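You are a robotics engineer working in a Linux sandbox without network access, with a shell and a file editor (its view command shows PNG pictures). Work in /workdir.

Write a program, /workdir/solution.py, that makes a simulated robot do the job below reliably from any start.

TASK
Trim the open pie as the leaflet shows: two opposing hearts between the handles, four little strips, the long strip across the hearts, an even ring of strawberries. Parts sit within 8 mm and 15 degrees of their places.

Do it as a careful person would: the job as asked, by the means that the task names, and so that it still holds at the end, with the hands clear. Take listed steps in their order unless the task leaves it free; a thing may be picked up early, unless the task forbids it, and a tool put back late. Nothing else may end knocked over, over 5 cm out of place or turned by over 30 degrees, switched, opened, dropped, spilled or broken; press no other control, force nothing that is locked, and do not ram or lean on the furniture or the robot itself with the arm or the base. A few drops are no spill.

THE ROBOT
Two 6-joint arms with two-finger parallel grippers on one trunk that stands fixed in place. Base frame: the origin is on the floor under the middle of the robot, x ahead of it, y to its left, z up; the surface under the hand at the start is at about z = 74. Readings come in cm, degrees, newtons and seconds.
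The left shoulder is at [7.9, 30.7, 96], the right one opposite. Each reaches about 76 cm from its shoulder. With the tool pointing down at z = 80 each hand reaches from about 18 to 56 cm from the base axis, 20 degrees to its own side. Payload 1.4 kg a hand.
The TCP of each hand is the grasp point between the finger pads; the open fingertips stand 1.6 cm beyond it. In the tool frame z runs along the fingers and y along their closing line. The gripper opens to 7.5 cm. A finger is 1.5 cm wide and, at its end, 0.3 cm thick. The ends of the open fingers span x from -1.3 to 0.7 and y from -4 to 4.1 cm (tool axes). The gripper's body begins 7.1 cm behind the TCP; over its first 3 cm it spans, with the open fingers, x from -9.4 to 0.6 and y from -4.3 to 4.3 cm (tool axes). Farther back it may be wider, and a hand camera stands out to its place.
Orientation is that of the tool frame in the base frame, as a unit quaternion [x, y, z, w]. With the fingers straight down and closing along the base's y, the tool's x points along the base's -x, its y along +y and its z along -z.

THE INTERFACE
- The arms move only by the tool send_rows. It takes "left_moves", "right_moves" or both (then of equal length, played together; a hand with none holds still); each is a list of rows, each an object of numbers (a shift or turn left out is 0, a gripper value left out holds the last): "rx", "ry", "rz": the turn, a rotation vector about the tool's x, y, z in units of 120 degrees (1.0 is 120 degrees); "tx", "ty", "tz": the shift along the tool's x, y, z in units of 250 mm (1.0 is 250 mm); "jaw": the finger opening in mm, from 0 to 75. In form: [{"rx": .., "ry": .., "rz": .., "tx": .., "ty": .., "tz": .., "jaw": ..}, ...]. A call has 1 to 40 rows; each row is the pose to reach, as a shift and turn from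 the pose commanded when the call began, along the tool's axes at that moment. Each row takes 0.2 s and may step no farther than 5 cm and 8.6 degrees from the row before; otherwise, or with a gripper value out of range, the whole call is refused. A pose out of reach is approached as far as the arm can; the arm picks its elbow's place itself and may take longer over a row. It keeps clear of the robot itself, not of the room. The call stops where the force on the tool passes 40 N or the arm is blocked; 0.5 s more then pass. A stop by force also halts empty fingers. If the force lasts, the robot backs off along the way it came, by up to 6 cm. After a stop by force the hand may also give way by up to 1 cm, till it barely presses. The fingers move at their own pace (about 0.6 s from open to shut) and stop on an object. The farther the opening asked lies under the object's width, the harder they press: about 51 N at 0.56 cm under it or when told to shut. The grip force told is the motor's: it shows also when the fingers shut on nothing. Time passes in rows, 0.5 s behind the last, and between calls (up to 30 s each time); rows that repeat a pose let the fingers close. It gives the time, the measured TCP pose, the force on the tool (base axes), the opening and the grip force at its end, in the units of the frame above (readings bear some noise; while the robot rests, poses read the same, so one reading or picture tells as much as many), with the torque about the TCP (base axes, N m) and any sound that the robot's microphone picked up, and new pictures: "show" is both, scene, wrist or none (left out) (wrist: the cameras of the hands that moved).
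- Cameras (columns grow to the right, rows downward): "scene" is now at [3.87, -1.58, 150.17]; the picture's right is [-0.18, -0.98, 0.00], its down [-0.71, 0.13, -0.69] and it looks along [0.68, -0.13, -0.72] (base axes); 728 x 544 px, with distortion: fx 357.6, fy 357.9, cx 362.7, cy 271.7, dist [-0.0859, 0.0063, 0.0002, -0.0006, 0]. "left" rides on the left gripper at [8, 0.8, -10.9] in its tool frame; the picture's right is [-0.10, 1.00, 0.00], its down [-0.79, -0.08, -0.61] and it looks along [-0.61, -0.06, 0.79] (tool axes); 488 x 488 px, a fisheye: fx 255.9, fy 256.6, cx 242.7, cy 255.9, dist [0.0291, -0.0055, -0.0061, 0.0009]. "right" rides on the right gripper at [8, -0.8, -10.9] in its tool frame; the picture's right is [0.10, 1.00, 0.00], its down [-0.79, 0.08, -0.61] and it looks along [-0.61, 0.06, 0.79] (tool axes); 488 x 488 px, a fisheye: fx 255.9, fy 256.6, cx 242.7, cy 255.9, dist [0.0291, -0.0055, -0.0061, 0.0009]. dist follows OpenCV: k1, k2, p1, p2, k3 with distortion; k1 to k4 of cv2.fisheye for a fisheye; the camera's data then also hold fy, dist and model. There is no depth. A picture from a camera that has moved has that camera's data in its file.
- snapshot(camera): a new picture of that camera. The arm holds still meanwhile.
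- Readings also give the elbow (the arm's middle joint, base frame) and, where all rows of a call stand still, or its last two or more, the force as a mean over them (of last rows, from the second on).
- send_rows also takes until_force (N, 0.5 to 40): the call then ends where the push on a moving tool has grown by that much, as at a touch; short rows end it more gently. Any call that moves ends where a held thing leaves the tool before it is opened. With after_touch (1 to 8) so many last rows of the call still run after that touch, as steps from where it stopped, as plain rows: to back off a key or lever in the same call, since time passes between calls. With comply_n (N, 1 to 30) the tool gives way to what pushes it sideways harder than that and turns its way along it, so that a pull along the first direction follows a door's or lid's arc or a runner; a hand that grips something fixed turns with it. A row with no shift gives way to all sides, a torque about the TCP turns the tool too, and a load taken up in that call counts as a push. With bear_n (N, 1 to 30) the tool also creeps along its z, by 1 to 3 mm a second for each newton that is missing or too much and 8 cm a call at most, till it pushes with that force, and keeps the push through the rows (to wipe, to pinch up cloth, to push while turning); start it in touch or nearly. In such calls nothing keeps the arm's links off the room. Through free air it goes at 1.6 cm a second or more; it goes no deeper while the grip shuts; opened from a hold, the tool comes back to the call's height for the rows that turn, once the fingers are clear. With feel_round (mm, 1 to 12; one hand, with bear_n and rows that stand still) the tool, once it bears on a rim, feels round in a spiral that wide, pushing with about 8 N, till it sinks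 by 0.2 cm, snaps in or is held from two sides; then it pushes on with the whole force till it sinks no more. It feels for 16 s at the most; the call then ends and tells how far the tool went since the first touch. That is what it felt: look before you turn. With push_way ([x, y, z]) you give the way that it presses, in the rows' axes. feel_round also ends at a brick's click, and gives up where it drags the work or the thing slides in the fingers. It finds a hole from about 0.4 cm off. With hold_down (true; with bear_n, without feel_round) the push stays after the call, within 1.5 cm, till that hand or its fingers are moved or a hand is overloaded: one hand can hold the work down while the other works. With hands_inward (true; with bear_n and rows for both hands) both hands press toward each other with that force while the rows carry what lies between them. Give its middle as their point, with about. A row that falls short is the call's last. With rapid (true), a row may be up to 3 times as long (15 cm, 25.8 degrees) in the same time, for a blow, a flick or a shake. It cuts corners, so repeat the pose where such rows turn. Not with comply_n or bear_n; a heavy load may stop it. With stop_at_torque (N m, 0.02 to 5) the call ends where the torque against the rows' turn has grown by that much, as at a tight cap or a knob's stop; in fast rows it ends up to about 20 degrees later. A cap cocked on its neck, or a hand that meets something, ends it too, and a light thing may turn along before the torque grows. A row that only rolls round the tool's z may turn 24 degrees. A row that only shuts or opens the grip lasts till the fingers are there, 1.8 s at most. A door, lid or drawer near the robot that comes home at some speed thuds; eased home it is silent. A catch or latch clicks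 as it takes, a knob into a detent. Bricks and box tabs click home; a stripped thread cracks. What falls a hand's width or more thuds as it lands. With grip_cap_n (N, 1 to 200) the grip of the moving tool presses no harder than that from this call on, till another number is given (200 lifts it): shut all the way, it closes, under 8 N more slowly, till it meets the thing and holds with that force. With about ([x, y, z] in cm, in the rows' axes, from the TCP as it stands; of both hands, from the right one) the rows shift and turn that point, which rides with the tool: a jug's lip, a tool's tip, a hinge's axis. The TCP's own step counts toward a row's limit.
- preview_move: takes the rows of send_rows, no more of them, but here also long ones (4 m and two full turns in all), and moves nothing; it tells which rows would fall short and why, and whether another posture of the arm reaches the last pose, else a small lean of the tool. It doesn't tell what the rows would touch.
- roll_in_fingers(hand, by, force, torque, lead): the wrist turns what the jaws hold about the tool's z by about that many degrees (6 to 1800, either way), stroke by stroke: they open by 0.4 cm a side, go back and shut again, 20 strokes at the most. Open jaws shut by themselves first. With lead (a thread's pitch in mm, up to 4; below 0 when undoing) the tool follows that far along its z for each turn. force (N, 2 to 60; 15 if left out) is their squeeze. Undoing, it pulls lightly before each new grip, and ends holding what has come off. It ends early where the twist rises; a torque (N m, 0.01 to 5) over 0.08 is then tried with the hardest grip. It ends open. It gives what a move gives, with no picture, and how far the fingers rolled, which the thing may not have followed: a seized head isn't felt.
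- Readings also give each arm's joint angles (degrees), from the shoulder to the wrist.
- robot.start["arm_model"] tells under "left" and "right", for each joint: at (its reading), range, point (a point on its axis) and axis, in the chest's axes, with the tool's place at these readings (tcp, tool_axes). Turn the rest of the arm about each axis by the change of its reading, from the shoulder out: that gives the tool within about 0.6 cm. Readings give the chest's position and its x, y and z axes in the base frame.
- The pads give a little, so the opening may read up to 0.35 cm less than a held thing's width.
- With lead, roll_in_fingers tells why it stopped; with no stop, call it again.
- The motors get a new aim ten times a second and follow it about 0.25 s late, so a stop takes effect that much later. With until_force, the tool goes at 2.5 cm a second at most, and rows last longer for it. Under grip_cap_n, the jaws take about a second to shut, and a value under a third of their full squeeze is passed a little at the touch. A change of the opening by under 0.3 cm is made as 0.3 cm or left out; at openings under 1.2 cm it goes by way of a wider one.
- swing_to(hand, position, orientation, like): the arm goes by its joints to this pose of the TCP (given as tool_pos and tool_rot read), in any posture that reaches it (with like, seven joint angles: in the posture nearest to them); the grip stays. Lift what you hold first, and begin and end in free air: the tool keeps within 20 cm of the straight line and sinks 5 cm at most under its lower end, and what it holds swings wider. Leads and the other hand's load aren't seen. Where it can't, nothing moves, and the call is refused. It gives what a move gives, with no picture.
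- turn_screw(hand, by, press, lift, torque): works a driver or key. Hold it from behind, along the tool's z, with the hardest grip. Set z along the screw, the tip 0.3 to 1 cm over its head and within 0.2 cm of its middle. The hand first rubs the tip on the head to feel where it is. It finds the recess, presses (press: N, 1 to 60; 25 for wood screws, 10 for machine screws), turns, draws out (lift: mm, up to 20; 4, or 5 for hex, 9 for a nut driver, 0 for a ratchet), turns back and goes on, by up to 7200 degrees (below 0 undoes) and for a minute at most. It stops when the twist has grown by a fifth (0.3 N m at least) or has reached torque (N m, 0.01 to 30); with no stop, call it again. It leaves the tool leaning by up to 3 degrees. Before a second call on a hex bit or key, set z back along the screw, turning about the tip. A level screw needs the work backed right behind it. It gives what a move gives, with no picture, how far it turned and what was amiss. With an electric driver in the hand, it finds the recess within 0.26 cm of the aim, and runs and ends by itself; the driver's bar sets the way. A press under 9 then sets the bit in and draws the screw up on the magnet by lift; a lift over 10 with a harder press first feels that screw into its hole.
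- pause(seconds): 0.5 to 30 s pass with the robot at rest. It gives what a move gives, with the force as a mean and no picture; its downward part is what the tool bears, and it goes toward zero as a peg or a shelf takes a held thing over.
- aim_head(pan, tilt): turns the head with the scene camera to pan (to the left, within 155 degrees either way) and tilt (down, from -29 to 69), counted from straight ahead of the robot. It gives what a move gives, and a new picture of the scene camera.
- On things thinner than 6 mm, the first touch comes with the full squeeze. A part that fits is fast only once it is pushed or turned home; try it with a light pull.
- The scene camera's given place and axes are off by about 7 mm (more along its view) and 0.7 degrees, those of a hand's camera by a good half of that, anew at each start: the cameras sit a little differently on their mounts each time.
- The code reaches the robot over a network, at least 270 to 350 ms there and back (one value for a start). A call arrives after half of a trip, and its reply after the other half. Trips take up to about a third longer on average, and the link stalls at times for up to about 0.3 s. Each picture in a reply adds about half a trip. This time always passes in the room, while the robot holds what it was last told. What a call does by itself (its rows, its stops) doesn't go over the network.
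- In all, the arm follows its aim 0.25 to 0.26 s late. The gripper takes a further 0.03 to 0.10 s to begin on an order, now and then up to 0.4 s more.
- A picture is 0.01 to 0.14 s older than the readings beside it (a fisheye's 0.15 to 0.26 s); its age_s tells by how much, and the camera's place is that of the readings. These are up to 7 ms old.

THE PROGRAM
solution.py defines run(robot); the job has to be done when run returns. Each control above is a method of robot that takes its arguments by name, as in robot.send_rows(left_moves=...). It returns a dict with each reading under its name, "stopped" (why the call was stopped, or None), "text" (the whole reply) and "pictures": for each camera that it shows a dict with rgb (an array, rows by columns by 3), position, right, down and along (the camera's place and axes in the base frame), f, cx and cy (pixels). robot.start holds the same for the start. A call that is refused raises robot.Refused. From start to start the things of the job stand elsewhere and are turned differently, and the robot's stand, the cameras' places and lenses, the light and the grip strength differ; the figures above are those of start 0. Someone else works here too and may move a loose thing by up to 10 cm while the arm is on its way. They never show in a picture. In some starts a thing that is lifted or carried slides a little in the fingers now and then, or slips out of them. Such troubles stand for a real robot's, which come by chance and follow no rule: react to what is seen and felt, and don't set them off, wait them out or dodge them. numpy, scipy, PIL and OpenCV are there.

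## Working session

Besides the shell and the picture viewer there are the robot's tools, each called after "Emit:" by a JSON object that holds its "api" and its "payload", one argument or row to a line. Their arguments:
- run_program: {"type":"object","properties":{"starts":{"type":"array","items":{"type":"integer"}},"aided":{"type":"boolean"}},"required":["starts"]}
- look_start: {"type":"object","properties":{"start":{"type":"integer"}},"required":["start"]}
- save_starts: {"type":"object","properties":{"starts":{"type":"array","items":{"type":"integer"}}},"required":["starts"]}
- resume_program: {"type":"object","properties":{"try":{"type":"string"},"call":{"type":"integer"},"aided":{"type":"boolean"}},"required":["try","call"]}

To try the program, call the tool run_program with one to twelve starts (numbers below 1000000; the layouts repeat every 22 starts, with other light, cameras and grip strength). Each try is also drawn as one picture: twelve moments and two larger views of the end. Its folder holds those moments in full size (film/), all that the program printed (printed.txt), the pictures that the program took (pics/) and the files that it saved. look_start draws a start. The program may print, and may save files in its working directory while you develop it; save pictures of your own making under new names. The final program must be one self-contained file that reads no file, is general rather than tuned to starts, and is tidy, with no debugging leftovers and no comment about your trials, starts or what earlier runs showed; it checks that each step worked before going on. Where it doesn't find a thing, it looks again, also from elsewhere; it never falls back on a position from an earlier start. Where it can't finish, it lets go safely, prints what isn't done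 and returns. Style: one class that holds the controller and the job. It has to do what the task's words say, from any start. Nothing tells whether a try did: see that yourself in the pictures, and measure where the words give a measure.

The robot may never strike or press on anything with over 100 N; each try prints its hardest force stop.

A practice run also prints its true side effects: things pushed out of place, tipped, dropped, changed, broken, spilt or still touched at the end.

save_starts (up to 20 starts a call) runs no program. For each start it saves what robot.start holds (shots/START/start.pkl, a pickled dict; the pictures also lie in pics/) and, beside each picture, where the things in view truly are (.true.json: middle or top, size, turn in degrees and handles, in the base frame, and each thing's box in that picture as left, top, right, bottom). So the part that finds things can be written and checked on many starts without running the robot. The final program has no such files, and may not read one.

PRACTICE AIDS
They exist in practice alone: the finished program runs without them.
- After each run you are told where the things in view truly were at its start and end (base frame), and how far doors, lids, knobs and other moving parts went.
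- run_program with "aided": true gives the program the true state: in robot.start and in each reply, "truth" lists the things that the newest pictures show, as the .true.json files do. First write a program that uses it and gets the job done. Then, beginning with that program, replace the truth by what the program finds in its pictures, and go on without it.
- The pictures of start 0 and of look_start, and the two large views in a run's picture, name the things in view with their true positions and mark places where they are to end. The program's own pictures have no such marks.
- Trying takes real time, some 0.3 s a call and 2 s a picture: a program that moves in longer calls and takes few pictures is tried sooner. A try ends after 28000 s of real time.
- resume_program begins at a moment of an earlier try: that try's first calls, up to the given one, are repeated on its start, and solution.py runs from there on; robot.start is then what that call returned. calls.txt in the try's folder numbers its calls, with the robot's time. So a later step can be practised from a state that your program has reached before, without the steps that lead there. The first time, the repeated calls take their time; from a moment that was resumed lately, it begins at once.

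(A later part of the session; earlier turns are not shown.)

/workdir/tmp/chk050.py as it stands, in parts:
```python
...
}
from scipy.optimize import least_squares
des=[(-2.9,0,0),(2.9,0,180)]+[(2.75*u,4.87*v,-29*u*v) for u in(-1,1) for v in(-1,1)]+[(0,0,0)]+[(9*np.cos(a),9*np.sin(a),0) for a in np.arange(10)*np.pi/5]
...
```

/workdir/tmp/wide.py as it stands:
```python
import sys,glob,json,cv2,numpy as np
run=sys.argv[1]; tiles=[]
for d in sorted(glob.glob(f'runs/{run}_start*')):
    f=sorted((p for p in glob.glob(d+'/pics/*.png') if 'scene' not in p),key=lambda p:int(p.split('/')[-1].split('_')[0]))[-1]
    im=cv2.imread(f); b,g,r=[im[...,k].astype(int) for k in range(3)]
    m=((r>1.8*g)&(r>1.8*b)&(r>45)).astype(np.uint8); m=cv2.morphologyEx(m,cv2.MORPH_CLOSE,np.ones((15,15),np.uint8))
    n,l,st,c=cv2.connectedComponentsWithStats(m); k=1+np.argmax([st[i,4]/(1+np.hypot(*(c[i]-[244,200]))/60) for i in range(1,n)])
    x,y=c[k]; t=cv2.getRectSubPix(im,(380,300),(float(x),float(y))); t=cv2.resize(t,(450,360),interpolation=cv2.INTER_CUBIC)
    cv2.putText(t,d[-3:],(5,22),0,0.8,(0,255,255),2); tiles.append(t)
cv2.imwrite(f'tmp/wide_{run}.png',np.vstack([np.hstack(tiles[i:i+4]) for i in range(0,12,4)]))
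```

Emit:
{"api": "run_program", "payload": {
  "starts": [212,213,214,215,216,217,218,219,220,221,230,231]
}}

```text
start 212: the program ran to its end; ended at 1448 s after 537 calls; force stops 0; side effects: none; picture: runs/051_start212/film.png
truly, at the start (base frame, cm): thick pastry heart middle [61.3, 34.9, 75.2], turned -97.0 degrees; thick pastry heart middle [61.5, 26.5, 75.2], turned -81.0 degrees; little pastry strip middle [52.6, 37.2, 75.2], turned -3.0 degrees; little pastry strip middle [52.7, 32.5, 75.2], turned 5.0 degrees; little pastry strip middle [51.7, 26.9, 75.2], turned -19.0 degrees; little pastry strip middle [52.9, 23.1, 75.2], turned 5.0 degrees; long pastry strip middle [56.6, 18.2, 75.2], turned 3.0 degrees; hulled strawberry middle [43.7, -39.0, 75.2], turned -156.0 degrees; hulled strawberry middle [43.0, 10.6, 75.7], turned -75.0 degrees; hulled strawberry middle [62.1, -46.2, 76.5], turned -81.0 degrees; hulled strawberry middle [74.2, -24.6, 75.7], turned 72.0 degrees; hulled strawberry middle [51.5, -44.7, 76.5], turned 15.0 degrees; hulled strawberry middle [34.2, -21.7, 75.7], turned 151.0 degrees; hulled strawberry middle [69.5, -44.3, 75.7], turned 72.0 degrees; hulled strawberry middle [42.0, -24.9, 75.7], turned 76.0 degrees; hulled strawberry middle [39.2, -45.5, 75.7], turned -37.0 degrees
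truly, at the end (base frame, cm): thick pastry heart middle [59.9, -7.9, 78.7], turned 90.0 degrees; thick pastry heart middle [60.0, -2.1, 78.7], turned -88.0 degrees; little pastry strip middle [55.2, -2.2, 78.7], turned -119.0 degrees; little pastry strip middle [55.2, -7.7, 78.7], turned 119.0 degrees; little pastry strip middle [64.7, -7.7, 78.7], turned -119.0 degrees; little pastry strip middle [64.6, -2.0, 78.7], turned 118.0 degrees; long pastry strip middle [60.0, -4.9, 79.5], turned -90.0 degrees; hulled strawberry middle [51.5, -7.6, 80.0], turned -19.0 degrees; hulled strawberry middle [68.6, -2.1, 80.0], turned -45.0 degrees; hulled strawberry middle [60.0, 4.2, 80.0], turned -7.0 degrees; hulled strawberry middle [54.4, 2.0, 80.0], turned 87.0 degrees; hulled strawberry middle [65.4, 2.3, 80.0], turned 31.0 degrees; hulled strawberry middle [65.5, -12.2, 80.0], turned 107.0 degrees; hulled strawberry middle [54.9, -12.2, 80.0], turned 132.0 degrees; hulled strawberry middle [68.6, -7.6, 80.0], turned 16.0 degrees; hulled strawberry middle [60.1, -13.8, 80.0], turned -112.0 degrees
Trouble: stopped in row 6 (right hand): the arm was blocked (hand on something outside); the commanded pose is now the measured one
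The pie is trimmed.

start 213: the program ran to its end; ended at 1037 s after 399 calls; force stops 0; side effects: none; picture: runs/051_start213/film.png
truly, at the start (base frame, cm): thick pastry heart middle [53.3, 36.7, 75.2], turned 49.0 degrees; thick pastry heart middle [56.5, 27.9, 75.2], turned -51.0 degrees; little pastry strip middle [45.2, 33.6, 75.2], turned 84.0 degrees; little pastry strip middle [45.9, 28.9, 75.2], turned 35.0 degrees; little pastry strip middle [48.3, 24.8, 75.2], turned 27.0 degrees; little pastry strip middle [52.9, 20.5, 75.2], turned -163.0 degrees; long pastry strip middle [56.3, 18.3, 75.2], turned 33.0 degrees; hulled strawberry middle [71.1, -38.3, 75.7], turned -16.0 degrees; hulled strawberry middle [52.5, -35.0, 76.5], turned 64.0 degrees; hulled strawberry middle [68.9, -48.0, 75.7], turned 145.0 degrees; hulled strawberry middle [69.1, -29.4, 75.7], turned 78.0 degrees; hulled strawberry middle [41.7, -54.9, 75.7], turned 58.0 degrees; hulled strawberry middle [40.3, -26.2, 75.7], turned -120.0 degrees; hulled strawberry middle [31.6, -25.5, 75.7], turned -16.0 degrees; hulled strawberry middle [40.5, -39.1, 75.7], turned 176.0 degrees; hulled strawberry middle [55.8, -54.8, 75.7], turned 97.0 degrees
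truly, at the end (base frame, cm): thick pastry heart middle [59.7, -8.1, 78.7], turned 92.0 degrees; thick pastry heart middle [59.4, -2.1, 78.7], turned -87.0 degrees; little pastry strip middle [54.7, -2.5, 78.7], turned 63.0 degrees; little pastry strip middle [54.8, -8.2, 78.7], turned -59.0 degrees; little pastry strip middle [64.3, -2.3, 78.7], turned -59.0 degrees; little pastry strip middle [64.5, -7.7, 78.7], turned -117.0 degrees; long pastry strip middle [59.6, -5.3, 79.5], turned -88.0 degrees; hulled strawberry middle [50.8, -2.6, 80.0], turned -30.0 degrees; hulled strawberry middle [67.8, -1.9, 80.0], turned 140.0 degrees; hulled strawberry middle [51.3, -8.2, 80.0], turned 147.0 degrees; hulled strawberry middle [54.2, 2.0, 80.0], turned 64.0 degrees; hulled strawberry middle [59.5, 3.9, 80.0], turned 119.0 degrees; hulled strawberry middle [68.2, -7.4, 80.0], turned -118.0 degrees; hulled strawberry middle [59.8, -14.0, 80.0], turned -89.0 degrees; hulled strawberry middle [64.7, 2.5, 80.0], turned -136.0 degrees; hulled strawberry middle [54.5, -12.5, 80.0], turned 159.0 degrees
Trouble: a little strip is not where it was
The pie is trimmed.

start 214: the program ran to its end; ended at 1549 s after 597 calls; force stops 0; side effects: none; picture: runs/051_start214/film.png
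truly, at the start (base frame, cm): thick pastry heart middle [50.8, 25.1, 75.2], turned -91.0 degrees; thick pastry heart middle [53.0, 14.7, 75.2], turned -17.0 degrees; little pastry strip middle [42.0, 26.5, 75.2], turned 3.0 degrees; little pastry strip middle [42.5, 21.8, 75.2], turned 11.0 degrees; little pastry strip middle [43.1, 17.1, 75.2], turned 3.0 degrees; little pastry strip middle [43.7, 12.5, 75.2], turned 11.0 degrees; long pastry strip middle [47.9, 8.0, 75.2], turned 9.0 degrees; hulled strawberry middle [74.7, -52.1, 75.2], turned 109.0 degrees; hulled strawberry middle [75.4, -44.2, 75.2], turned 135.0 degrees; hulled strawberry middle [35.3, -27.3, 75.7], turned 89.0 degrees; hulled strawberry middle [65.6, -49.9, 76.5], turned 128.0 degrees; hulled strawberry middle [51.0, -52.9, 75.9], turned -112.0 degrees; hulled strawberry middle [71.8, -33.0, 75.2], turned 169.0 degrees; hulled strawberry middle [35.7, -53.6, 75.7], turned -28.0 degrees; hulled strawberry middle [69.4, -57.3, 76.5], turned -18.0 degrees; hulled strawberry middle [62.5, -44.0, 76.5], turned -104.0 degrees
truly, at the end (base frame, cm): thick pastry heart middle [59.9, -18.1, 78.7], turned 91.0 degrees; thick pastry heart middle [60.0, -12.4, 78.7], turned -89.0 degrees; little pastry strip middle [55.2, -12.5, 78.7], turned 62.0 degrees; little pastry strip middle [55.1, -18.0, 78.7], turned -60.0 degrees; little pastry strip middle [64.7, -12.4, 78.7], turned -60.0 degrees; little pastry strip middle [64.7, -17.9, 78.7], turned -118.0 degrees; long pastry strip middle [59.6, -15.2, 79.5], turned 90.0 degrees; hulled strawberry middle [51.5, -18.0, 80.0], turned 158.0 degrees; hulled strawberry middle [51.5, -12.5, 80.0], turned 124.0 degrees; hulled strawberry middle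 [68.7, -17.8, 80.0], turned 60.0 degrees; hulled strawberry middle [59.7, -6.2, 80.0], turned -157.0 degrees; hulled strawberry middle [65.5, -22.1, 80.0], turned 124.0 degrees; hulled strawberry middle [54.6, -7.8, 80.0], turned -154.0 degrees; hulled strawberry middle [68.6, -12.2, 80.0], turned 48.0 degrees; hulled strawberry middle [54.8, -22.5, 80.0], turned 74.0 degrees; hulled strawberry middle [60.0, -24.2, 80.0], turned -14.0 degrees
Trouble: a berry is not where it was
Trouble: a berry is not where it was
The pie is trimmed.

start 215: the program ran to its end; ended at 1052 s after 383 calls; force stops 0; side effects: none; picture: runs/051_start215/film.png
truly, at the start (base frame, cm): thick pastry heart middle [55.3, 34.9, 75.2], turned 143.0 degrees; thick pastry heart middle [57.4, 26.3, 75.2], turned 176.0 degrees; little pastry strip middle [47.5, 33.9, 75.2], turned -155.0 degrees; little pastry strip middle [46.4, 30.5, 75.2], turned 8.0 degrees; little pastry strip middle [46.7, 25.8, 75.2], turned 0.0 degrees; little pastry strip middle [48.5, 21.9, 75.2], turned -115.0 degrees; long pastry strip middle [50.9, 16.3, 75.2], turned 6.0 degrees; hulled strawberry middle [38.2, -19.0, 75.7], turned -159.0 degrees; hulled strawberry middle [30.3, -30.1, 75.7], turned -128.0 degrees; hulled strawberry middle [47.6, -51.4, 76.5], turned -130.0 degrees; hulled strawberry middle [50.1, -39.3, 76.5], turned -128.0 degrees; hulled strawberry middle [64.3, -51.6, 76.5], turned -133.0 degrees; hulled strawberry middle [58.4, -43.2, 76.5], turned -22.0 degrees; hulled strawberry middle [74.5, -25.7, 75.7], turned -83.0 degrees; hulled strawberry middle [69.4, -28.5, 75.7], turned 162.0 degrees; hulled strawberry middle [59.7, -29.0, 76.5], turned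 176.0 degrees
truly, at the end (base frame, cm): thick pastry heart middle [60.0, -2.2, 78.7], turned -89.0 degrees; thick pastry heart middle [59.9, -7.8, 78.7], turned 91.0 degrees; little pastry strip middle [55.1, -2.4, 78.7], turned -117.0 degrees; little pastry strip middle [55.2, -7.7, 78.7], turned -60.0 degrees; little pastry strip middle [64.7, -2.1, 78.7], turned -60.0 degrees; little pastry strip middle [65.0, -7.6, 78.7], turned -118.0 degrees; long pastry strip middle [59.9, -4.9, 79.5], turned -89.0 degrees; hulled strawberry middle [65.3, -12.1, 80.0], turned 112.0 degrees; hulled strawberry middle [60.2, -14.0, 80.0], turned 142.0 degrees; hulled strawberry middle [59.8, 4.1, 80.0], turned -100.0 degrees; hulled strawberry middle [68.7, -2.0, 80.0], turned -127.0 degrees; hulled strawberry middle [54.8, -12.2, 80.0], turned -87.0 degrees; hulled strawberry middle [65.0, 2.3, 80.0], turned -7.0 degrees; hulled strawberry middle [51.5, -2.4, 80.0], turned -112.0 degrees; hulled strawberry middle [55.0, 2.1, 80.0], turned 147.0 degrees; hulled strawberry middle [52.0, -7.9, 80.0], turned -165.0 degrees
The pie is trimmed.

start 216: the program ran to its end; ended at 1141 s after 427 calls; force stops 0; side effects: none; picture: runs/051_start216/film.png
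truly, at the start (base frame, cm): thick pastry heart middle [60.9, 38.2, 75.2], turned -124.0 degrees; thick pastry heart middle [61.7, 29.2, 75.2], turned -87.0 degrees; little pastry strip middle [54.0, 40.7, 75.2], turned -9.0 degrees; little pastry strip middle [53.6, 36.1, 75.2], turned -1.0 degrees; little pastry strip middle [53.2, 31.4, 75.2], turned -9.0 degrees; little pastry strip middle [52.8, 26.7, 75.2], turned -1.0 degrees; long pastry strip middle [55.9, 21.4, 75.2], turned -3.0 degrees; hulled strawberry middle [44.1, -13.9, 75.7], turned -17.0 degrees; hulled strawberry middle [56.0, -17.4, 75.2], turned -2.0 degrees; hulled strawberry middle [37.7, -26.5, 75.7], turned -166.0 degrees; hulled strawberry middle [50.2, -29.6, 76.5], turned -16.0 degrees; hulled strawberry middle [70.8, -33.0, 75.7], turned -177.0 degrees; hulled strawberry middle [44.0, -40.3, 75.7], turned -33.0 degrees; hulled strawberry middle [63.1, -44.0, 76.5], turned -82.0 degrees; hulled strawberry middle [61.2, -21.6, 76.5], turned 11.0 degrees; hulled strawberry middle [56.7, -50.3, 75.7], turned -22.0 degrees
truly, at the end (base frame, cm): thick pastry heart middle [60.1, 2.4, 78.7], turned -90.0 degrees; thick pastry heart middle [59.9, -3.3, 78.7], turned 90.0 degrees; little pastry strip middle [55.2, -3.0, 78.7], turned -62.0 degrees; little pastry strip middle [55.3, 2.7, 78.7], turned -120.0 degrees; little pastry strip middle [64.8, -2.9, 78.7], turned -120.0 degrees; little pastry strip middle [65.0, 2.2, 78.7], turned 119.0 degrees; long pastry strip middle [59.9, -0.3, 79.5], turned -91.0 degrees; hulled strawberry middle [65.5, 7.0, 80.0], turned 29.0 degrees; hulled strawberry middle [51.3, -2.8, 80.0], turned 3.0 degrees; hulled strawberry middle [65.4, -7.6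, 80.0], turned -122.0 degrees; hulled strawberry middle [68.6, -3.0, 80.0], turned 29.0 degrees; hulled strawberry middle [51.8, 2.4, 80.0], turned 167.0 degrees; hulled strawberry middle [60.2, 8.9, 80.0], turned 72.0 degrees; hulled strawberry middle [54.6, -7.4, 80.0], turned -38.0 degrees; hulled strawberry middle [68.2, 2.0, 80.0], turned 26.0 degrees; hulled strawberry middle [59.9, -9.1, 80.0], turned 67.0 degrees
Trouble: a heart is not where it was
The pie is trimmed.

start 217: the program ran to its end; ended at 1095 s after 404 calls; force stops 0; side effects: none; picture: runs/051_start217/film.png
truly, at the start (base frame, cm): thick pastry heart middle [53.3, 34.7, 75.2], turned -111.0 degrees; thick pastry heart middle [49.7, 25.4, 75.2], turned -21.0 degrees; little pastry strip middle [43.8, 38.5, 75.2], turned -16.0 degrees; little pastry strip middle [44.4, 34.5, 75.2], turned -9.0 degrees; little pastry strip middle [43.4, 29.9, 75.2], turned -17.0 degrees; little pastry strip middle [42.3, 25.3, 75.2], turned -9.0 degrees; long pastry strip middle [44.8, 19.6, 75.2], turned -11.0 degrees; hulled strawberry middle [29.4, -37.4, 75.7], turned -123.0 degrees; hulled strawberry middle [66.3, -49.7, 75.7], turned 67.0 degrees; hulled strawberry middle [50.1, -28.2, 76.5], turned -158.0 degrees; hulled strawberry middle [43.7, -40.7, 75.2], turned 116.0 degrees; hulled strawberry middle [29.0, -29.6, 75.7], turned -88.0 degrees; hulled strawberry middle [63.1, -26.7, 76.5], turned 32.0 degrees; hulled strawberry middle [64.0, -42.2, 76.5], turned 80.0 degrees; hulled strawberry middle [69.2, -33.6, 75.7], turned 119.0 degrees; hulled strawberry middle [74.9, -28.4, 75.7], turned 40.0 degrees
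truly, at the end (base frame, cm): thick pastry heart middle [59.8, -8.2, 78.7], turned 90.0 degrees; thick pastry heart middle [59.9, -2.3, 78.7], turned -90.0 degrees; little pastry strip middle [54.9, -2.6, 78.7], turned -118.0 degrees; little pastry strip middle [54.9, -8.1, 78.7], turned 119.0 degrees; little pastry strip middle [64.5, -8.0, 78.7], turned -118.0 degrees; little pastry strip middle [64.6, -2.5, 78.7], turned -61.0 degrees; long pastry strip middle [59.8, -5.2, 79.5], turned -90.0 degrees; hulled strawberry middle [59.9, -14.1, 80.0], turned -165.0 degrees; hulled strawberry middle [59.7, 4.0, 80.0], turned 141.0 degrees; hulled strawberry middle [54.7, -12.5, 80.0], turned -129.0 degrees; hulled strawberry middle [51.2, -2.4, 80.0], turned 16.0 degrees; hulled strawberry middle [65.0, -12.6, 80.0], turned -163.0 degrees; hulled strawberry middle [68.6, -2.5, 80.0], turned 30.0 degrees; hulled strawberry middle [65.0, 1.8, 80.0], turned 97.0 degrees; hulled strawberry middle [54.5, 1.9, 80.0], turned 89.0 degrees; hulled strawberry middle [51.5, -8.2, 80.0], turned 11.0 degrees
Trouble: a berry is not where it was
The pie is trimmed.

start 218: the program ran to its end; ended at 1395 s after 532 calls; force stops 0; side effects: none; picture: runs/051_start218/film.png
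truly, at the start (base frame, cm): thick pastry heart middle [51.3, 22.6, 75.2], turned -104.0 degrees; thick pastry heart middle [50.4, 14.3, 75.2], turned -88.0 degrees; little pastry strip middle [42.9, 26.0, 75.2], turned -10.0 degrees; little pastry strip middle [42.5, 21.3, 75.2], turned -2.0 degrees; little pastry strip middle [42.0, 16.6, 75.2], turned -10.0 degrees; little pastry strip middle [41.5, 12.0, 75.2], turned -2.0 degrees; long pastry strip middle [44.6, 6.6, 75.2], turned -4.0 degrees; hulled strawberry middle [33.5, -41.7, 75.7], turned 134.0 degrees; hulled strawberry middle [35.0, -21.2, 75.7], turned -32.0 degrees; hulled strawberry middle [56.2, -50.8, 76.5], turned -22.0 degrees; hulled strawberry middle [52.2, -62.7, 75.7], turned 69.0 degrees; hulled strawberry middle [44.5, -30.9, 75.7], turned 107.0 degrees; hulled strawberry middle [71.3, -36.0, 75.7], turned 88.0 degrees; hulled strawberry middle [42.6, -47.3, 75.7], turned 138.0 degrees; hulled strawberry middle [60.2, -61.8, 75.2], turned -170.0 degrees; hulled strawberry middle [43.8, -54.7, 75.2], turned 99.0 degrees
truly, at the end (base frame, cm): thick pastry heart middle [59.5, -12.1, 78.7], turned -90.0 degrees; thick pastry heart middle [59.5, -17.9, 78.7], turned 91.0 degrees; little pastry strip middle [54.5, -12.4, 78.7], turned -119.0 degrees; little pastry strip middle [54.7, -17.9, 78.7], turned -60.0 degrees; little pastry strip middle [64.2, -12.3, 78.7], turned -60.0 degrees; little pastry strip middle [64.2, -17.7, 78.7], turned -118.0 degrees; long pastry strip middle [59.4, -15.1, 79.5], turned 91.0 degrees; hulled strawberry middle [64.9, -22.3, 80.0], turned 90.0 degrees; hulled strawberry middle [68.1, -12.0, 80.0], turned 0.0 degrees; hulled strawberry middle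 [59.6, -24.0, 80.0], turned 71.0 degrees; hulled strawberry middle [59.5, -6.2, 80.0], turned 42.0 degrees; hulled strawberry middle [68.0, -17.8, 80.0], turned 91.0 degrees; hulled strawberry middle [54.3, -22.1, 80.0], turned 148.0 degrees; hulled strawberry middle [64.7, -7.5, 80.0], turned -103.0 degrees; hulled strawberry middle [51.0, -17.7, 80.0], turned 30.0 degrees; hulled strawberry middle [54.1, -7.8, 80.0], turned -29.0 degrees
The pie is trimmed.

start 219: the program ran to its end; ended at 1377 s after 591 calls; force stops 0; side effects: none; picture: runs/051_start219/film.png
truly, at the start (base frame, cm): thick pastry heart middle [52.3, 35.3, 75.2], turned -77.0 degrees; thick pastry heart middle [58.2, 26.1, 75.2], turned 48.0 degrees; little pastry strip middle [43.3, 34.6, 75.2], turned 17.0 degrees; little pastry strip middle [45.0, 30.2, 75.2], turned 25.0 degrees; little pastry strip middle [46.7, 25.8, 75.2], turned 17.0 degrees; little pastry strip middle [48.4, 21.4, 75.2], turned 25.0 degrees; long pastry strip middle [53.5, 18.0, 75.2], turned 23.0 degrees; hulled strawberry middle [59.9, -58.0, 75.7], turned 63.0 degrees; hulled strawberry middle [43.0, -26.2, 75.7], turned -52.0 degrees; hulled strawberry middle [72.8, -27.4, 75.7], turned -90.0 degrees; hulled strawberry middle [67.9, -31.9, 75.7], turned -176.0 degrees; hulled strawberry middle [61.9, -41.6, 76.5], turned -154.0 degrees; hulled strawberry middle [42.3, -20.7, 75.7], turned -59.0 degrees; hulled strawberry middle [40.7, -32.0, 75.7], turned -134.0 degrees; hulled strawberry middle [55.1, -40.2, 76.5], turned 64.0 degrees; hulled strawberry middle [60.2, -47.9, 76.5], turned -58.0 degrees
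truly, at the end (base frame, cm): thick pastry heart middle [60.0, -2.2, 78.7], turned -89.0 degrees; thick pastry heart middle [60.2, -8.1, 78.7], turned 92.0 degrees; little pastry strip middle [55.2, -2.5, 78.7], turned 62.0 degrees; little pastry strip middle [55.1, -8.1, 78.7], turned -59.0 degrees; little pastry strip middle [65.0, -2.4, 78.7], turned -60.0 degrees; little pastry strip middle [64.7, -7.7, 78.7], turned 62.0 degrees; long pastry strip middle [59.9, -5.0, 79.5], turned -89.0 degrees; hulled strawberry middle [51.6, -8.1, 80.0], turned 94.0 degrees; hulled strawberry middle [68.6, -7.6, 80.0], turned -111.0 degrees; hulled strawberry middle [51.8, -2.6, 80.0], turned -119.0 degrees; hulled strawberry middle [54.9, 2.0, 80.0], turned 156.0 degrees; hulled strawberry middle [64.9, 2.2, 80.0], turned -136.0 degrees; hulled strawberry middle [60.3, -14.1, 80.0], turned 167.0 degrees; hulled strawberry middle [65.5, -12.2, 80.0], turned 151.0 degrees; hulled strawberry middle [68.5, -2.1, 80.0], turned 153.0 degrees; hulled strawberry middle [54.9, -12.6, 80.0], turned -13.0 degrees
Trouble: the fingers did not get a long strip properly
Trouble: the fingers did not get a long strip properly
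Trouble: the fingers did not get a long strip properly
Trouble: the fingers did not get a long strip properly
Trouble: the fingers did not get a long strip properly
Trouble: the fingers did not get a long strip properly
Trouble: the fingers did not get a long strip properly
Trouble: the fingers did not get a long strip properly
The pie is trimmed.

start 220: the program ran to its end; ended at 1264 s after 463 calls; force stops 0; side effects: none; picture: runs/051_start220/film.png
truly, at the start (base frame, cm): thick pastry heart middle [54.6, 26.0, 75.2], turned 99.0 degrees; thick pastry heart middle [51.4, 17.1, 75.2], turned -90.0 degrees; little pastry strip middle [44.4, 29.2, 75.2], turned -12.0 degrees; little pastry strip middle [43.7, 24.5, 75.2], turned -4.0 degrees; little pastry strip middle [42.0, 20.9, 75.2], turned -34.0 degrees; little pastry strip middle [42.4, 15.2, 75.2], turned -4.0 degrees; long pastry strip middle [45.2, 9.7, 75.2], turned -6.0 degrees; hulled strawberry middle [68.6, -54.0, 75.7], turned 51.0 degrees; hulled strawberry middle [37.2, -33.3, 75.7], turned -60.0 degrees; hulled strawberry middle [72.6, -48.3, 75.7], turned 127.0 degrees; hulled strawberry middle [49.0, -51.1, 76.5], turned 86.0 degrees; hulled strawberry middle [28.8, -32.9, 75.7], turned -19.0 degrees; hulled strawberry middle [48.7, -64.0, 75.7], turned 172.0 degrees; hulled strawberry middle [54.9, -43.3, 76.5], turned 178.0 degrees; hulled strawberry middle [71.7, -61.1, 75.7], turned 73.0 degrees; hulled strawberry middle [35.6, -21.1, 75.7], turned -87.0 degrees
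truly, at the end (base frame, cm): thick pastry heart middle [59.5, -18.2, 78.7], turned 91.0 degrees; thick pastry heart middle [59.8, -12.7, 78.7], turned -90.0 degrees; little pastry strip middle [54.7, -12.7, 78.7], turned -120.0 degrees; little pastry strip middle [54.8, -18.2, 78.7], turned -61.0 degrees; little pastry strip middle [64.5, -12.7, 78.7], turned -61.0 degrees; little pastry strip middle [64.4, -18.2, 78.7], turned -118.0 degrees; long pastry strip middle [59.7, -15.4, 79.5], turned 90.0 degrees; hulled strawberry middle [54.7, -22.8, 80.0], turned 111.0 degrees; hulled strawberry middle [64.8, -8.2, 80.0], turned 135.0 degrees; hulled strawberry middle [51.2, -18.3, 80.0], turned -113.0 degrees; hulled strawberry middle [68.3, -12.5, 80.0], turned 161.0 degrees; hulled strawberry middle [65.2, -23.0, 80.0], turned -93.0 degrees; hulled strawberry middle [59.7, -24.3, 80.0], turned -99.0 degrees; hulled strawberry middle [59.7, -6.5, 80.0], turned -167.0 degrees; hulled strawberry middle [51.1, -12.8, 80.0], turned 174.0 degrees; hulled strawberry middle [68.4, -18.2, 80.0], turned -118.0 degrees
The pie is trimmed.

start 221: the program ran to its end; ended at 1264 s after 492 calls; force stops 0; side effects: none; picture: runs/051_start221/film.png
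truly, at the start (base frame, cm): thick pastry heart middle [54.3, 27.8, 75.2], turned -75.0 degrees; thick pastry heart middle [55.4, 21.5, 75.2], turned -158.0 degrees; little pastry strip middle [45.0, 24.9, 75.2], turned -137.0 degrees; little pastry strip middle [47.2, 22.3, 75.2], turned 27.0 degrees; little pastry strip middle [49.1, 18.0, 75.2], turned 19.0 degrees; little pastry strip middle [49.8, 13.9, 75.2], turned -122.0 degrees; long pastry strip middle [56.3, 10.5, 75.2], turned 25.0 degrees; hulled strawberry middle [48.8, -30.0, 75.2], turned 46.0 degrees; hulled strawberry middle [68.8, -54.7, 75.7], turned 19.0 degrees; hulled strawberry middle [36.8, -33.7, 75.7], turned -103.0 degrees; hulled strawberry middle [73.7, -33.9, 75.7], turned -175.0 degrees; hulled strawberry middle [42.0, -33.0, 75.7], turned -153.0 degrees; hulled strawberry middle [37.5, -26.4, 75.7], turned -39.0 degrees; hulled strawberry middle [51.6, -44.1, 76.5], turned 76.0 degrees; hulled strawberry middle [38.9, -47.5, 75.7], turned 132.0 degrees; hulled strawberry middle [69.2, -35.5, 75.2], turned -89.0 degrees
truly, at the end (base frame, cm): thick pastry heart middle [59.7, -12.3, 78.7], turned -90.0 degrees; thick pastry heart middle [59.7, -18.3, 78.7], turned 91.0 degrees; little pastry strip middle [54.8, -12.6, 78.7], turned -119.0 degrees; little pastry strip middle [54.8, -18.0, 78.7], turned -61.0 degrees; little pastry strip middle [64.5, -18.0, 78.7], turned 61.0 degrees; little pastry strip middle [64.6, -12.7, 78.7], turned 118.0 degrees; long pastry strip middle [59.6, -15.3, 79.5], turned -90.0 degrees; hulled strawberry middle [51.1, -17.9, 80.0], turned -148.0 degrees; hulled strawberry middle [54.3, -7.7, 80.0], turned -11.0 degrees; hulled strawberry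 middle [64.8, -22.5, 80.0], turned -103.0 degrees; hulled strawberry middle [54.2, -22.5, 80.0], turned -100.0 degrees; hulled strawberry middle [65.1, -7.8, 80.0], turned -138.0 degrees; hulled strawberry middle [59.7, -6.0, 80.0], turned 51.0 degrees; hulled strawberry middle [59.6, -24.1, 80.0], turned 151.0 degrees; hulled strawberry middle [68.2, -18.1, 80.0], turned 116.0 degrees; hulled strawberry middle [51.2, -12.2, 80.0], turned 120.0 degrees
The pie is trimmed.

start 230: the program ran to its end; ended at 1662 s after 611 calls; force stops 0; side effects: none; picture: runs/051_start230/film.png
truly, at the start (base frame, cm): thick pastry heart middle [55.4, 30.2, 75.2], turned -78.0 degrees; thick pastry heart middle [58.4, 22.4, 75.2], turned -62.0 degrees; little pastry strip middle [44.6, 30.6, 75.2], turned -54.0 degrees; little pastry strip middle [46.2, 25.2, 75.2], turned -75.0 degrees; little pastry strip middle [49.7, 20.8, 75.2], turned 16.0 degrees; little pastry strip middle [51.4, 16.3, 75.2], turned 24.0 degrees; long pastry strip middle [56.5, 12.9, 75.2], turned 22.0 degrees; hulled strawberry middle [75.5, -51.5, 75.7], turned 89.0 degrees; hulled strawberry middle [59.7, -60.2, 75.7], turned -48.0 degrees; hulled strawberry middle [78.3, -35.3, 75.7], turned 171.0 degrees; hulled strawberry middle [44.2, -39.7, 75.7], turned 23.0 degrees; hulled strawberry middle [43.9, -47.0, 75.7], turned 147.0 degrees; hulled strawberry middle [49.8, -6.4, 75.7], turned 87.0 degrees; hulled strawberry middle [65.5, -32.2, 76.5], turned 72.0 degrees; hulled strawberry middle [39.3, -21.3, 75.7], turned 168.0 degrees; hulled strawberry middle [46.7, -14.3, 75.7], turned 18.0 degrees
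truly, at the end (base frame, cm): thick pastry heart middle [64.0, -13.7, 78.7], turned 85.0 degrees; thick pastry heart middle [64.7, -7.8, 78.7], turned -94.0 degrees; little pastry strip middle [59.3, -13.0, 78.7], turned 114.0 degrees; little pastry strip middle [59.9, -7.5, 78.7], turned -125.0 degrees; little pastry strip middle [68.8, -13.9, 78.7], turned 55.0 degrees; little pastry strip middle [69.6, -8.4, 78.7], turned 113.0 degrees; long pastry strip middle [64.3, -10.7, 79.5], turned -97.0 degrees; hulled strawberry middle [55.6, -12.6, 80.0], turned 144.0 degrees; hulled strawberry middle [59.8, -3.0, 80.0], turned -52.0 degrees; hulled strawberry middle [58.6, -17.2, 80.0], turned -144.0 degrees; hulled strawberry middle [70.2, -3.9, 80.0], turned -178.0 degrees; hulled strawberry middle [68.8, -18.5, 80.0], turned 82.0 degrees; hulled strawberry middle [65.4, -2.0, 80.0], turned 59.0 degrees; hulled strawberry middle [63.3, -19.9, 80.0], turned 127.0 degrees; hulled strawberry middle [72.4, -14.5, 80.0], turned 102.0 degrees; hulled strawberry middle [73.3, -8.8, 80.0], turned 12.0 degrees
Trouble: a berry is not where it was
Trouble: stopped in row 8 (left hand): the arm was blocked (hand on something outside); the commanded pose is now the measured one
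The pie is trimmed.

start 231: the program ran to its end; ended at 1309 s after 494 calls; force stops 0; side effects: none; picture: runs/051_start231/film.png
truly, at the start (base frame, cm): thick pastry heart middle [54.9, 36.0, 75.2], turned -93.0 degrees; thick pastry heart middle [55.7, 27.7, 75.2], turned -77.0 degrees; little pastry strip middle [46.1, 37.7, 75.2], turned 1.0 degrees; little pastry strip middle [46.5, 33.1, 75.2], turned 9.0 degrees; little pastry strip middle [46.9, 28.4, 75.2], turned 1.0 degrees; little pastry strip middle [47.3, 23.7, 75.2], turned 9.0 degrees; long pastry strip middle [51.4, 19.0, 75.2], turned 7.0 degrees; hulled strawberry middle [39.1, -42.9, 75.7], turned -18.0 degrees; hulled strawberry middle [77.0, -25.7, 75.7], turned -34.0 degrees; hulled strawberry middle [54.9, -35.2, 76.5], turned 167.0 degrees; hulled strawberry middle [69.7, -52.0, 75.2], turned 163.0 degrees; hulled strawberry middle [66.8, -32.5, 76.5], turned 36.0 degrees; hulled strawberry middle [55.5, -25.5, 76.5], turned -131.0 degrees; hulled strawberry middle [47.0, -40.6, 75.7], turned 65.0 degrees; hulled strawberry middle [78.6, -32.0, 75.7], turned 24.0 degrees; hulled strawberry middle [59.1, -53.1, 75.7], turned 180.0 degrees
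truly, at the end (base frame, cm): thick pastry heart middle [65.0, -2.0, 78.7], turned -88.0 degrees; thick pastry heart middle [65.1, -7.8, 78.7], turned 91.0 degrees; little pastry strip middle [60.1, -2.4, 78.7], turned -117.0 degrees; little pastry strip middle [60.4, -7.7, 78.7], turned -59.0 degrees; little pastry strip middle [69.6, -2.1, 78.7], turned -60.0 degrees; little pastry strip middle [69.9, -7.6, 78.7], turned 63.0 degrees; long pastry strip middle [64.9, -5.1, 79.5], turned -88.0 degrees; hulled strawberry middle [65.3, -13.8, 80.0], turned -92.0 degrees; hulled strawberry middle [56.2, -7.6, 80.0], turned -64.0 degrees; hulled strawberry middle [73.3, -1.7, 80.0], turned -118.0 degrees; hulled strawberry middle [56.2, -2.4, 80.0], turned 30.0 degrees; hulled strawberry middle [60.0, -12.2, 80.0], turned 67.0 degrees; hulled strawberry middle [73.6, -7.3, 80.0], turned -160.0 degrees; hulled strawberry middle [70.1, 2.4, 80.0], turned 65.0 degrees; hulled strawberry middle [59.2, 2.4, 80.0], turned 1.0 degrees; hulled strawberry middle [64.9, 4.1, 80.0], turned -120.0 degrees
Trouble: a little strip is not where it was
The pie is trimmed.
```

```bash
cd /workdir && python - <<'EOF'
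s=open('tmp/chk050.py').read()
a=s.index('D={'); b=s.index('from scipy')
D='''D={
212:("59.9 -7.9 90 60.0 -2.1 -88 55.2 -2.2 -119 55.2 -7.7 119 64.7 -7.7 -119 64.6 -2.0 118 60.0 -4.9 -90","51.5 -7.6 68.6 -2.1 60.0 4.2 54.4 2.0 65.4 2.3 65.5 -12.2 54.9 -12.2 68.6 -7.6 60.1 -13.8"),
213:("59.7 -8.1 92 59.4 -2.1 -87 54.7 -2.5 63 54.8 -8.2 -59 64.3 -2.3 -59 64.5 -7.7 -117 59.6 -5.3 -88","50.8 -2.6 67.8 -1.9 51.3 -8.2 54.2 2.0 59.5 3.9 68.2 -7.4 59.8 -14.0 64.7 2.5 54.5 -12.5"),
214:("59.9 -18.1 91 60.0 -12.4 -89 55.2 -12.5 62 55.1 -18.0 -60 64.7 -12.4 -60 64.7 -17.9 -118 59.6 -15.2 90","51.5 -18.0 51.5 -12.5 68.7 -17.8 59.7 -6.2 65.5 -22.1 54.6 -7.8 68.6 -12.2 54.8 -22.5 60.0 -24.2"),
215:("60.0 -2.2 -89 59.9 -7.8 91 55.1 -2.4 -117 55.2 -7.7 -60 64.7 -2.1 -60 65.0 -7.6 -118 59.9 -4.9 -89","65.3 -12.1 60.2 -14.0 59.8 4.1 68.7 -2.0 54.8 -12.2 65.0 2.3 51.5 -2.4 55.0 2.1 52.0 -7.9"),
216:("60.1 2.4 -90 59.9 -3.3 90 55.2 -3.0 -62 55.3 2.7 -120 64.8 -2.9 -120 65.0 2.2 119 59.9 -0.3 -91","65.5 7.0 51.3 -2.8 65.4 -7.6 68.6 -3.0 51.8 2.4 60.2 8.9 54.6 -7.4 68.2 2.0 59.9 -9.1"),
217:("59.8 -8.2 90 59.9 -2.3 -90 54.9 -2.6 -118 54.9 -8.1 119 64.5 -8.0 -118 64.6 -2.5 -61 59.8 -5.2 -90","59.9 -14.1 59.7 4.0 54.7 -12.5 51.2 -2.4 65.0 -12.6 68.6 -2.5 65.0 1.8 54.5 1.9 51.5 -8.2"),
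218:("59.5 -12.1 -90 59.5 -17.9 91 54.5 -12.4 -119 54.7 -17.9 -60 64.2 -12.3 -60 64.2 -17.7 -118 59.4 -15.1 91","64.9 -22.3 68.1 -12.0 59.6 -24.0 59.5 -6.2 68.0 -17.8 54.3 -22.1 64.7 -7.5 51.0 -17.7 54.1 -7.8"),
219:("60.0 -2.2 -89 60.2 -8.1 92 55.2 -2.5 62 55.1 -8.1 -59 65.0 -2.4 -60 64.7 -7.7 62 59.9 -5.0 -89","51.6 -8.1 68.6 -7.6 51.8 -2.6 54.9 2.0 64.9 2.2 60.3 -14.1 65.5 -12.2 68.5 -2.1 54.9 -12.6"),
220:("59.5 -18.2 91 59.8 -12.7 -90 54.7 -12.7 -120 54.8 -18.2 -61 64.5 -12.7 -61 64.4 -18.2 -118 59.7 -15.4 90","54.7 -22.8 64.8 -8.2 51.2 -18.3 68.3 -12.5 65.2 -23.0 59.7 -24.3 59.7 -6.5 51.1 -12.8 68.4 -18.2"),
221:("59.7 -12.3 -90 59.7 -18.3 91 54.8 -12.6 -119 54.8 -18.0 -61 64.5 -18.0 61 64.6 -12.7 118 59.6 -15.3 -90","51.1 -17.9 54.3 -7.7 64.8 -22.5 54.2 -22.5 65.1 -7.8 59.7 -6.0 59.6 -24.1 68.2 -18.1 51.2 -12.2"),
230:("64.0 -13.7 85 64.7 -7.8 -94 59.3 -13.0 114 59.9 -7.5 -125 68.8 -13.9 55 69.6 -8.4 113 64.3 -10.7 -97","55.6 -12.6 59.8 -3.0 58.6 -17.2 70.2 -3.9 68.8 -18.5 65.4 -2.0 63.3 -19.9 72.4 -14.5 73.3 -8.8"),
231:("65.0 -2.0 -88 65.1 -7.8 91 60.1 -2.4 -117 60.4 -7.7 -59 69.6 -2.1 -60 69.9 -7.6 63 64.9 -5.1 -88","65.3 -13.8 56.2 -7.6 73.3 -1.7 56.2 -2.4 60.0 -12.2 73.6 -7.3 70.1 2.4 59.2 2.4 64.9 4.1"),
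}
'''
open('tmp/chk051.py','w').write(s[:a]+D+s[b:])
EOF
python tmp/chk051.py; python tmp/wide.py 051; for s in 212 230; do echo == $s; grep -E "swing_to|aim_head" runs/051_start$s/calls.txt | tr '\n' ';'; echo; done; echo; awk '{printf "%s:%s:%s ", $1,$2,substr($4,1,4)}' runs/051_start219/calls.txt | cut -c1-100; grep -n pause runs/051_start219/calls.txt | awk '{printf "%s(%s) ", $1,$2}' | sed 's/[0-9]*://g' | cut -c1-1500
```

```text
212 fit [ 60.   -4.9 -89.4] distinct 16 max pastry 0.28 berry 0.39 ang 1.6 unlisted place [[51.4 -2.2]]
213 fit [ 59.6  -5.1 -88. ] distinct 16 max pastry 0.21 berry 0.27 ang 1.0 unlisted place [[ 65.1 -12.2]]
214 fit [ 60.  -15.2 -89.2] distinct 16 max pastry 0.36 berry 0.30 ang 0.8 unlisted place [[65.1 -7.8]]
215 fit [ 60.  -5. -89.] distinct 16 max pastry 0.20 berry 0.47 ang 1.0 unlisted place [[68.6 -7.6]]
216 fit [ 60.   -0.3 -91. ] distinct 16 max pastry 0.22 berry 0.57 ang 1.0 unlisted place [[54.9  7.1]]
217 fit [ 59.8  -5.3 -89.8] distinct 16 max pastry 0.20 berry 0.28 ang 0.8 unlisted place [[68.4 -8. ]]
218 fit [ 59.5 -15.  -89.5] distinct 16 max pastry 0.17 berry 0.24 ang 0.5 unlisted place [[ 50.9 -12.3]]
219 fit [ 60.1  -5.1 -88.7] distinct 16 max pastry 0.30 berry 0.37 ang 0.7 unlisted place [[59.8  3.9]]
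220 fit [ 59.7 -15.5 -89.5] distinct 16 max pastry 0.28 berry 0.33 ang 1.5 unlisted place [[54.3 -8.2]]
221 fit [ 59.7 -15.2 -90.6] distinct 16 max pastry 0.21 berry 0.22 ang 1.6 unlisted place [[ 68.2 -12.5]]
230 fit [ 64.4 -10.7 -96. ] distinct 16 max pastry 0.15 berry 0.34 ang 2.0 unlisted place [[56.1 -7.1]]
231 fit [ 65.   -4.9 -88.4] distinct 16 max pastry 0.24 berry 0.40 ang 0.6 unlisted place [[ 70.4 -12. ]]
== 212
1 1.3 s swing_to;2 2.7 s swing_to;3 4.1 s aim_head;20 85.3 s aim_head;81 256.2 s aim_head;109 335.1 s aim_head;136 403.3 s swing_to;139 412.7 s swing_to;141 419.6 s aim_head;160 457.4 s swing_to;532 1424.1 s aim_head;
== 230
1 1.2 s swing_to;2 2.6 s swing_to;3 4.2 s aim_head;18 80.1 s aim_head;101 305.8 s swing_to;104 316.2 s swing_to;107 325.7 s aim_head;140 415.7 s aim_head;169 495.4 s aim_head;197 571.5 s aim_head;213 605.1 s swing_to;606 1637.9 s aim_head;

1:2.0:swin 2:3.4:swin 3:4.8:aim_ 4:15.0:send 5:19.9:send 6:25.3:send 7:31.4:send 8:35.6:send 9:38.9:
25(99.6) 103(309.8) 104(311.1) 105(312.5) 109(318.1) 110(319.5) 111(320.8) 115(326.4) 127(357.9) 141(392.0) 142(393.3) 143(394.7) 157(428.5) 158(429.9) 171(463.1) 172(464.5) 185(497.6) 186(498.9) 187(500.3) 191(505.9) 204(537.8) 208(544.3) 212(550.0) 216(555.6) 224(571.0) 228(576.6) 232(582.1) 236(587.5) 245(605.4) 249(610.7) 253(616.5) 257(621.9) 265(637.8) 269(643.0) 273(648.9) 277(654.9) 286(672.6) 290(678.0) 294(684.0) 298(689.9) 306(705.6) 310(711.2) 314(716.4) 318(721.8) 326(738.1) 330(743.5) 331(744.9) 332(746.2) 336(751.8) 340(757.4) 348(773.8) 352(779.9) 356(785.4) 360(791.5) 368(808.0) 372(813.3) 376(818.7) 377(820.1) 381(826.2) 397(873.6) 398(875.0) 399(876.3) 411(908.0) 426(946.7) 427(948.0) 428(949.4) 432(954.6) 444(986.8) 448(992.5) 461(1027.9) 465(1033.2) 477(1065.1) 494(1110.6) 495(1111.9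) 496(1113.3) 512(1152.8) 527(1192.6) 531(1198.2) 546(1237.5) 
```

View /workdir/tmp/wide_051.png

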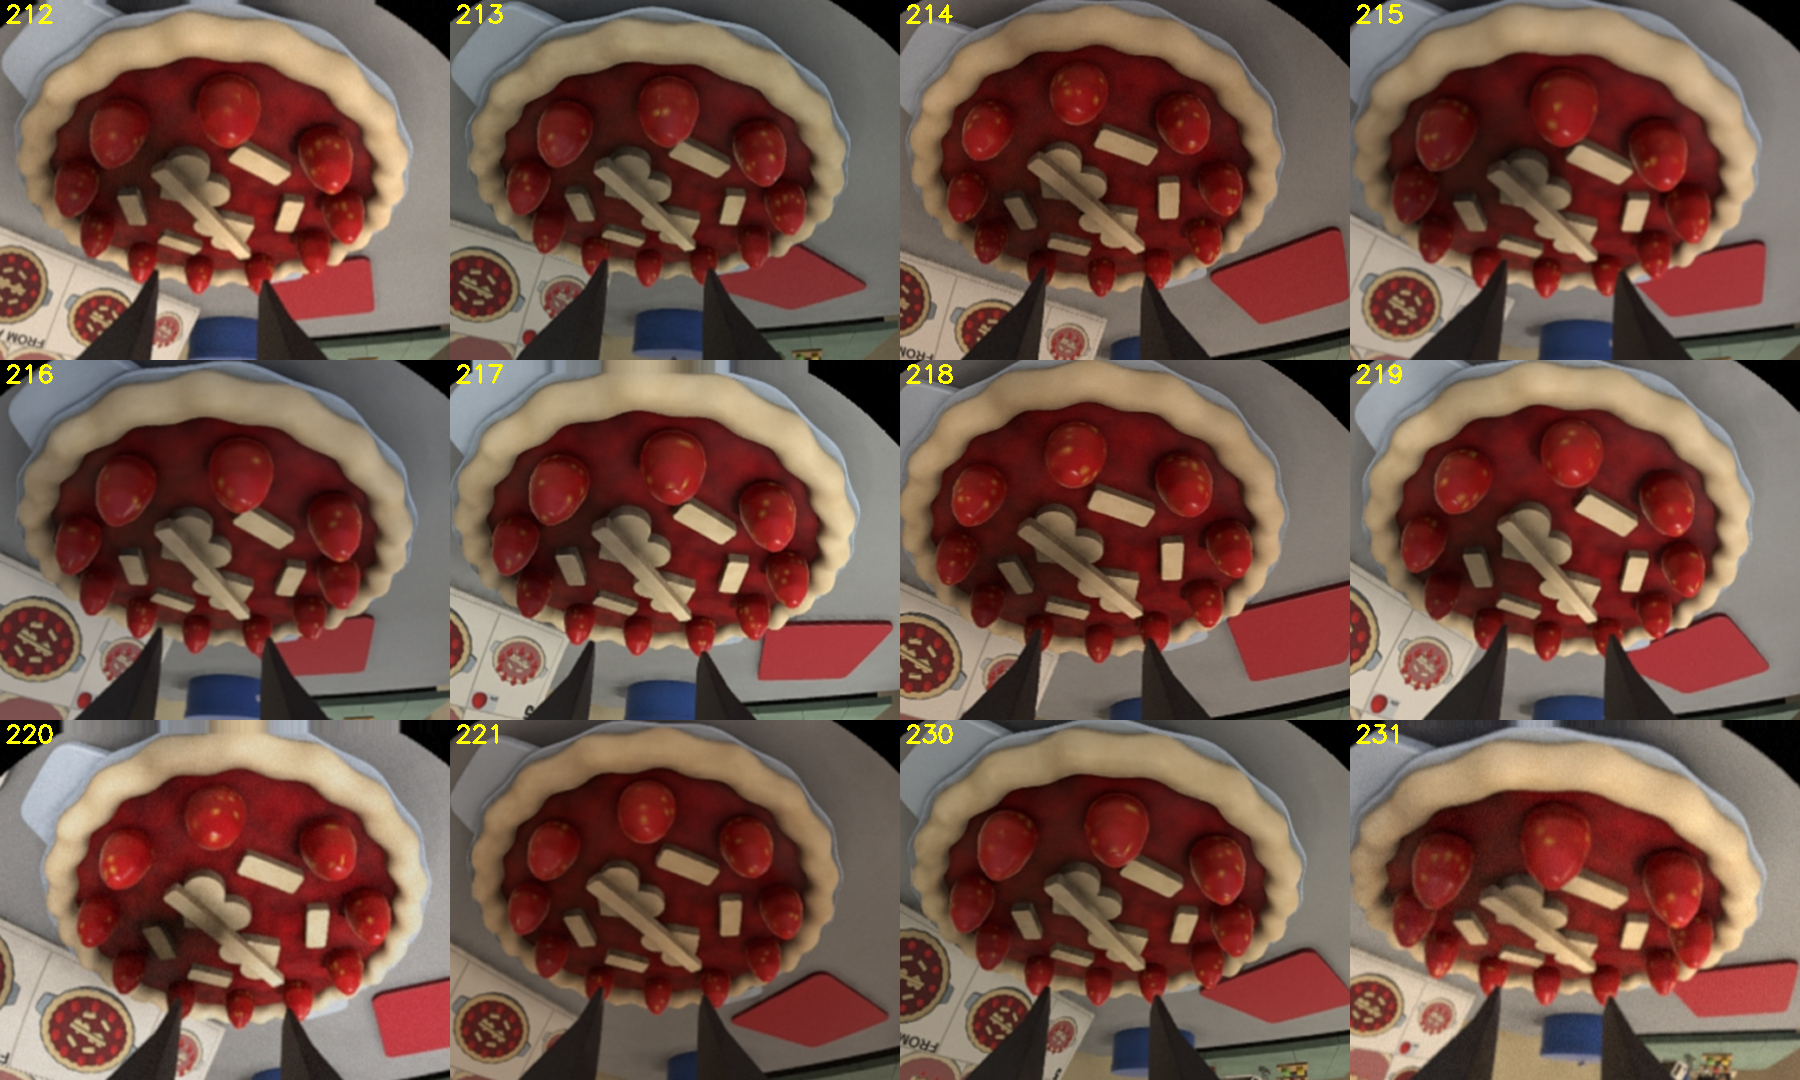

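```bash
cd /workdir && grep -h "w1.10" runs/04[789]_start*/log.txt | sed 's/.*grip/grip/' | cut -c1-150 | sort | uniq | head -45; grep -n "grip" dev/devlog.py | head; sed -n 196,222p runs/051_start219/calls.txt | tr '\n' ';'; ls runs/051_start219/pics | grep png | sed -n 95,135p | tr '\n' ' '
```

```text
grip True w1.10 129/1 102/17 (102/19)
grip True w1.10 129/1 102/20 (102/18)
grip True w1.10 129/2 103/13 (103/13)
grip True w1.10 130/0 102/13 (102/16)
grip True w1.10 130/0 103/12 (103/15)
grip True w1.10 130/0 105/17 (105/13)
grip True w1.10 130/1 103/11 (105/12)
grip True w1.10 130/1 104/16 (104/12)
grip True w1.10 131/0 102/15 (102/14)
grip True w1.10 131/0 104/9 (104/12)
grip True w1.10 131/1 103/13 (103/14)
grip True w1.10 131/1 104/20 (104/13)
grip True w1.10 132/1 103/14 (103/16)
grip True w1.10 132/1 105/6 (105/16)
grip True w1.10 133/1 104/11 (104/10)
grip True w1.10 133/1 106/7 (106/12)
grip True w1.10 134/0 105/4 (105/9)
grip True w1.10 134/0 106/5 (106/11)
grip True w1.10 134/0 106/8 (106/6)
grip True w1.10 134/1 106/11 (105/14)
grip True w1.10 135/0 106/4 (106/10)
grip True w1.10 135/1 106/1 (106/10)
grip True w1.10 135/2 107/5 (106/9) 176/1 136/1 107/4 (107/5) 177/1 127/0 98/27 (98/29)
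grip True w1.10 136/0 106/1 (106/14)
grip True w1.10 136/0 109/13 (109/13)
grip True w1.10 136/1 108/11 (108/16)
grip True w1.10 136/2 108/10 (108/11) 178/1 128/0 100/24 (100/17)
grip True w1.10 136/2 109/4 (109/9) 179/1 129/0 101/23 (101/22)
grip True w1.10 137/0 108/10 (108/7) 178/2 127/0 98/22 (98/24)
grip True w1.10 137/1 108/10 (108/14)
grip True w1.10 137/1 109/9 (108/5)
grip True w1.10 138/1 108/2 (108/1) 179/1 138/0 108/2 (108/0) 179/0 129/0 101/20 (101/22)
grip True w1.10 138/1 109/11 (109/11)
grip True w1.10 139/0 111/12 (111/5) 181/1 130/0 104/21 (104/22)
grip True w1.10 140/4 112/2 (112/1) 182/1 129/0 101/18 (101/9)
grip True w1.10 142/1 112/1 (112/0) 182/0 132/0 104/9 (104/9)
grip True w1.10 143/0 110/1 (110/1) 182/2 131/0 103/18 (103/14)
81:        self.grips = getattr(self, 'grips', []) + ['%d/%d' % (self.jaw(hand) * 100 + .5, self.reading[hand + '_grip_force'] * 10 + .5)]
83:    def feels_grip(self, hand, least):
84:        ok = super().feels_grip(hand, least)
85:        self.grips = getattr(self, 'grips', []) + ['(%d/%d)' % (self.jaw(hand) * 100 + .5, self.reading[hand + '_grip_force'] * 10 + .5)]
89:        self.grips = []
91:        self.say('     grip', ok, 'w%.2f' % hold.width, *self.grips)
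95:        self.say('     letgo', self.jaw(hand), self.reading[hand + '_grip_force'])
196 520.2 s send_rows;197 521.7 s send_rows;198 524.4 s send_rows;199 528.6 s send_rows;200 531.3 s send_rows;201 533.6 s send_rows;202 535.1 s send_rows;203 536.4 s send_rows;204 537.8 s pause;205 539.2 s send_rows;206 540.5 s send_rows;207 542.9 s send_rows;208 544.3 s pause;209 545.6 s send_rows;210 546.8 s send_rows;211 548.6 s send_rows;212 550.0 s pause;213 551.4 s send_rows;214 552.7 s send_rows;215 554.2 s send_rows;216 555.6 s pause;217 556.8 s send_rows;218 559.5 s send_rows;219 561.9 s send_rows;220 564.6 s send_rows;221 566.9 s send_rows;222 568.3 s send_rows;431_left.png 432_left.png 437_left.png 441_right.png 442_right.png 449_right.png 450_right.png 451_right.png 454_right.png 456_right.png 457_right.png 462_right.png 463_right.png 464_right.png 470_right.png 471_right.png 472_right.png 484_right.png 485_right.png 486_right.png 489_right.png 490_right.png 491_right.png 501_right.png 502_right.png 503_right.png 507_right.png 508_right.png 509_right.png 518_right.png 519_right.png 520_right.png 524_right.png 525_right.png 526_right.png 531_right.png 533_right.png 534_right.png 537_right.png 539_right.png 540_right.png 
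```

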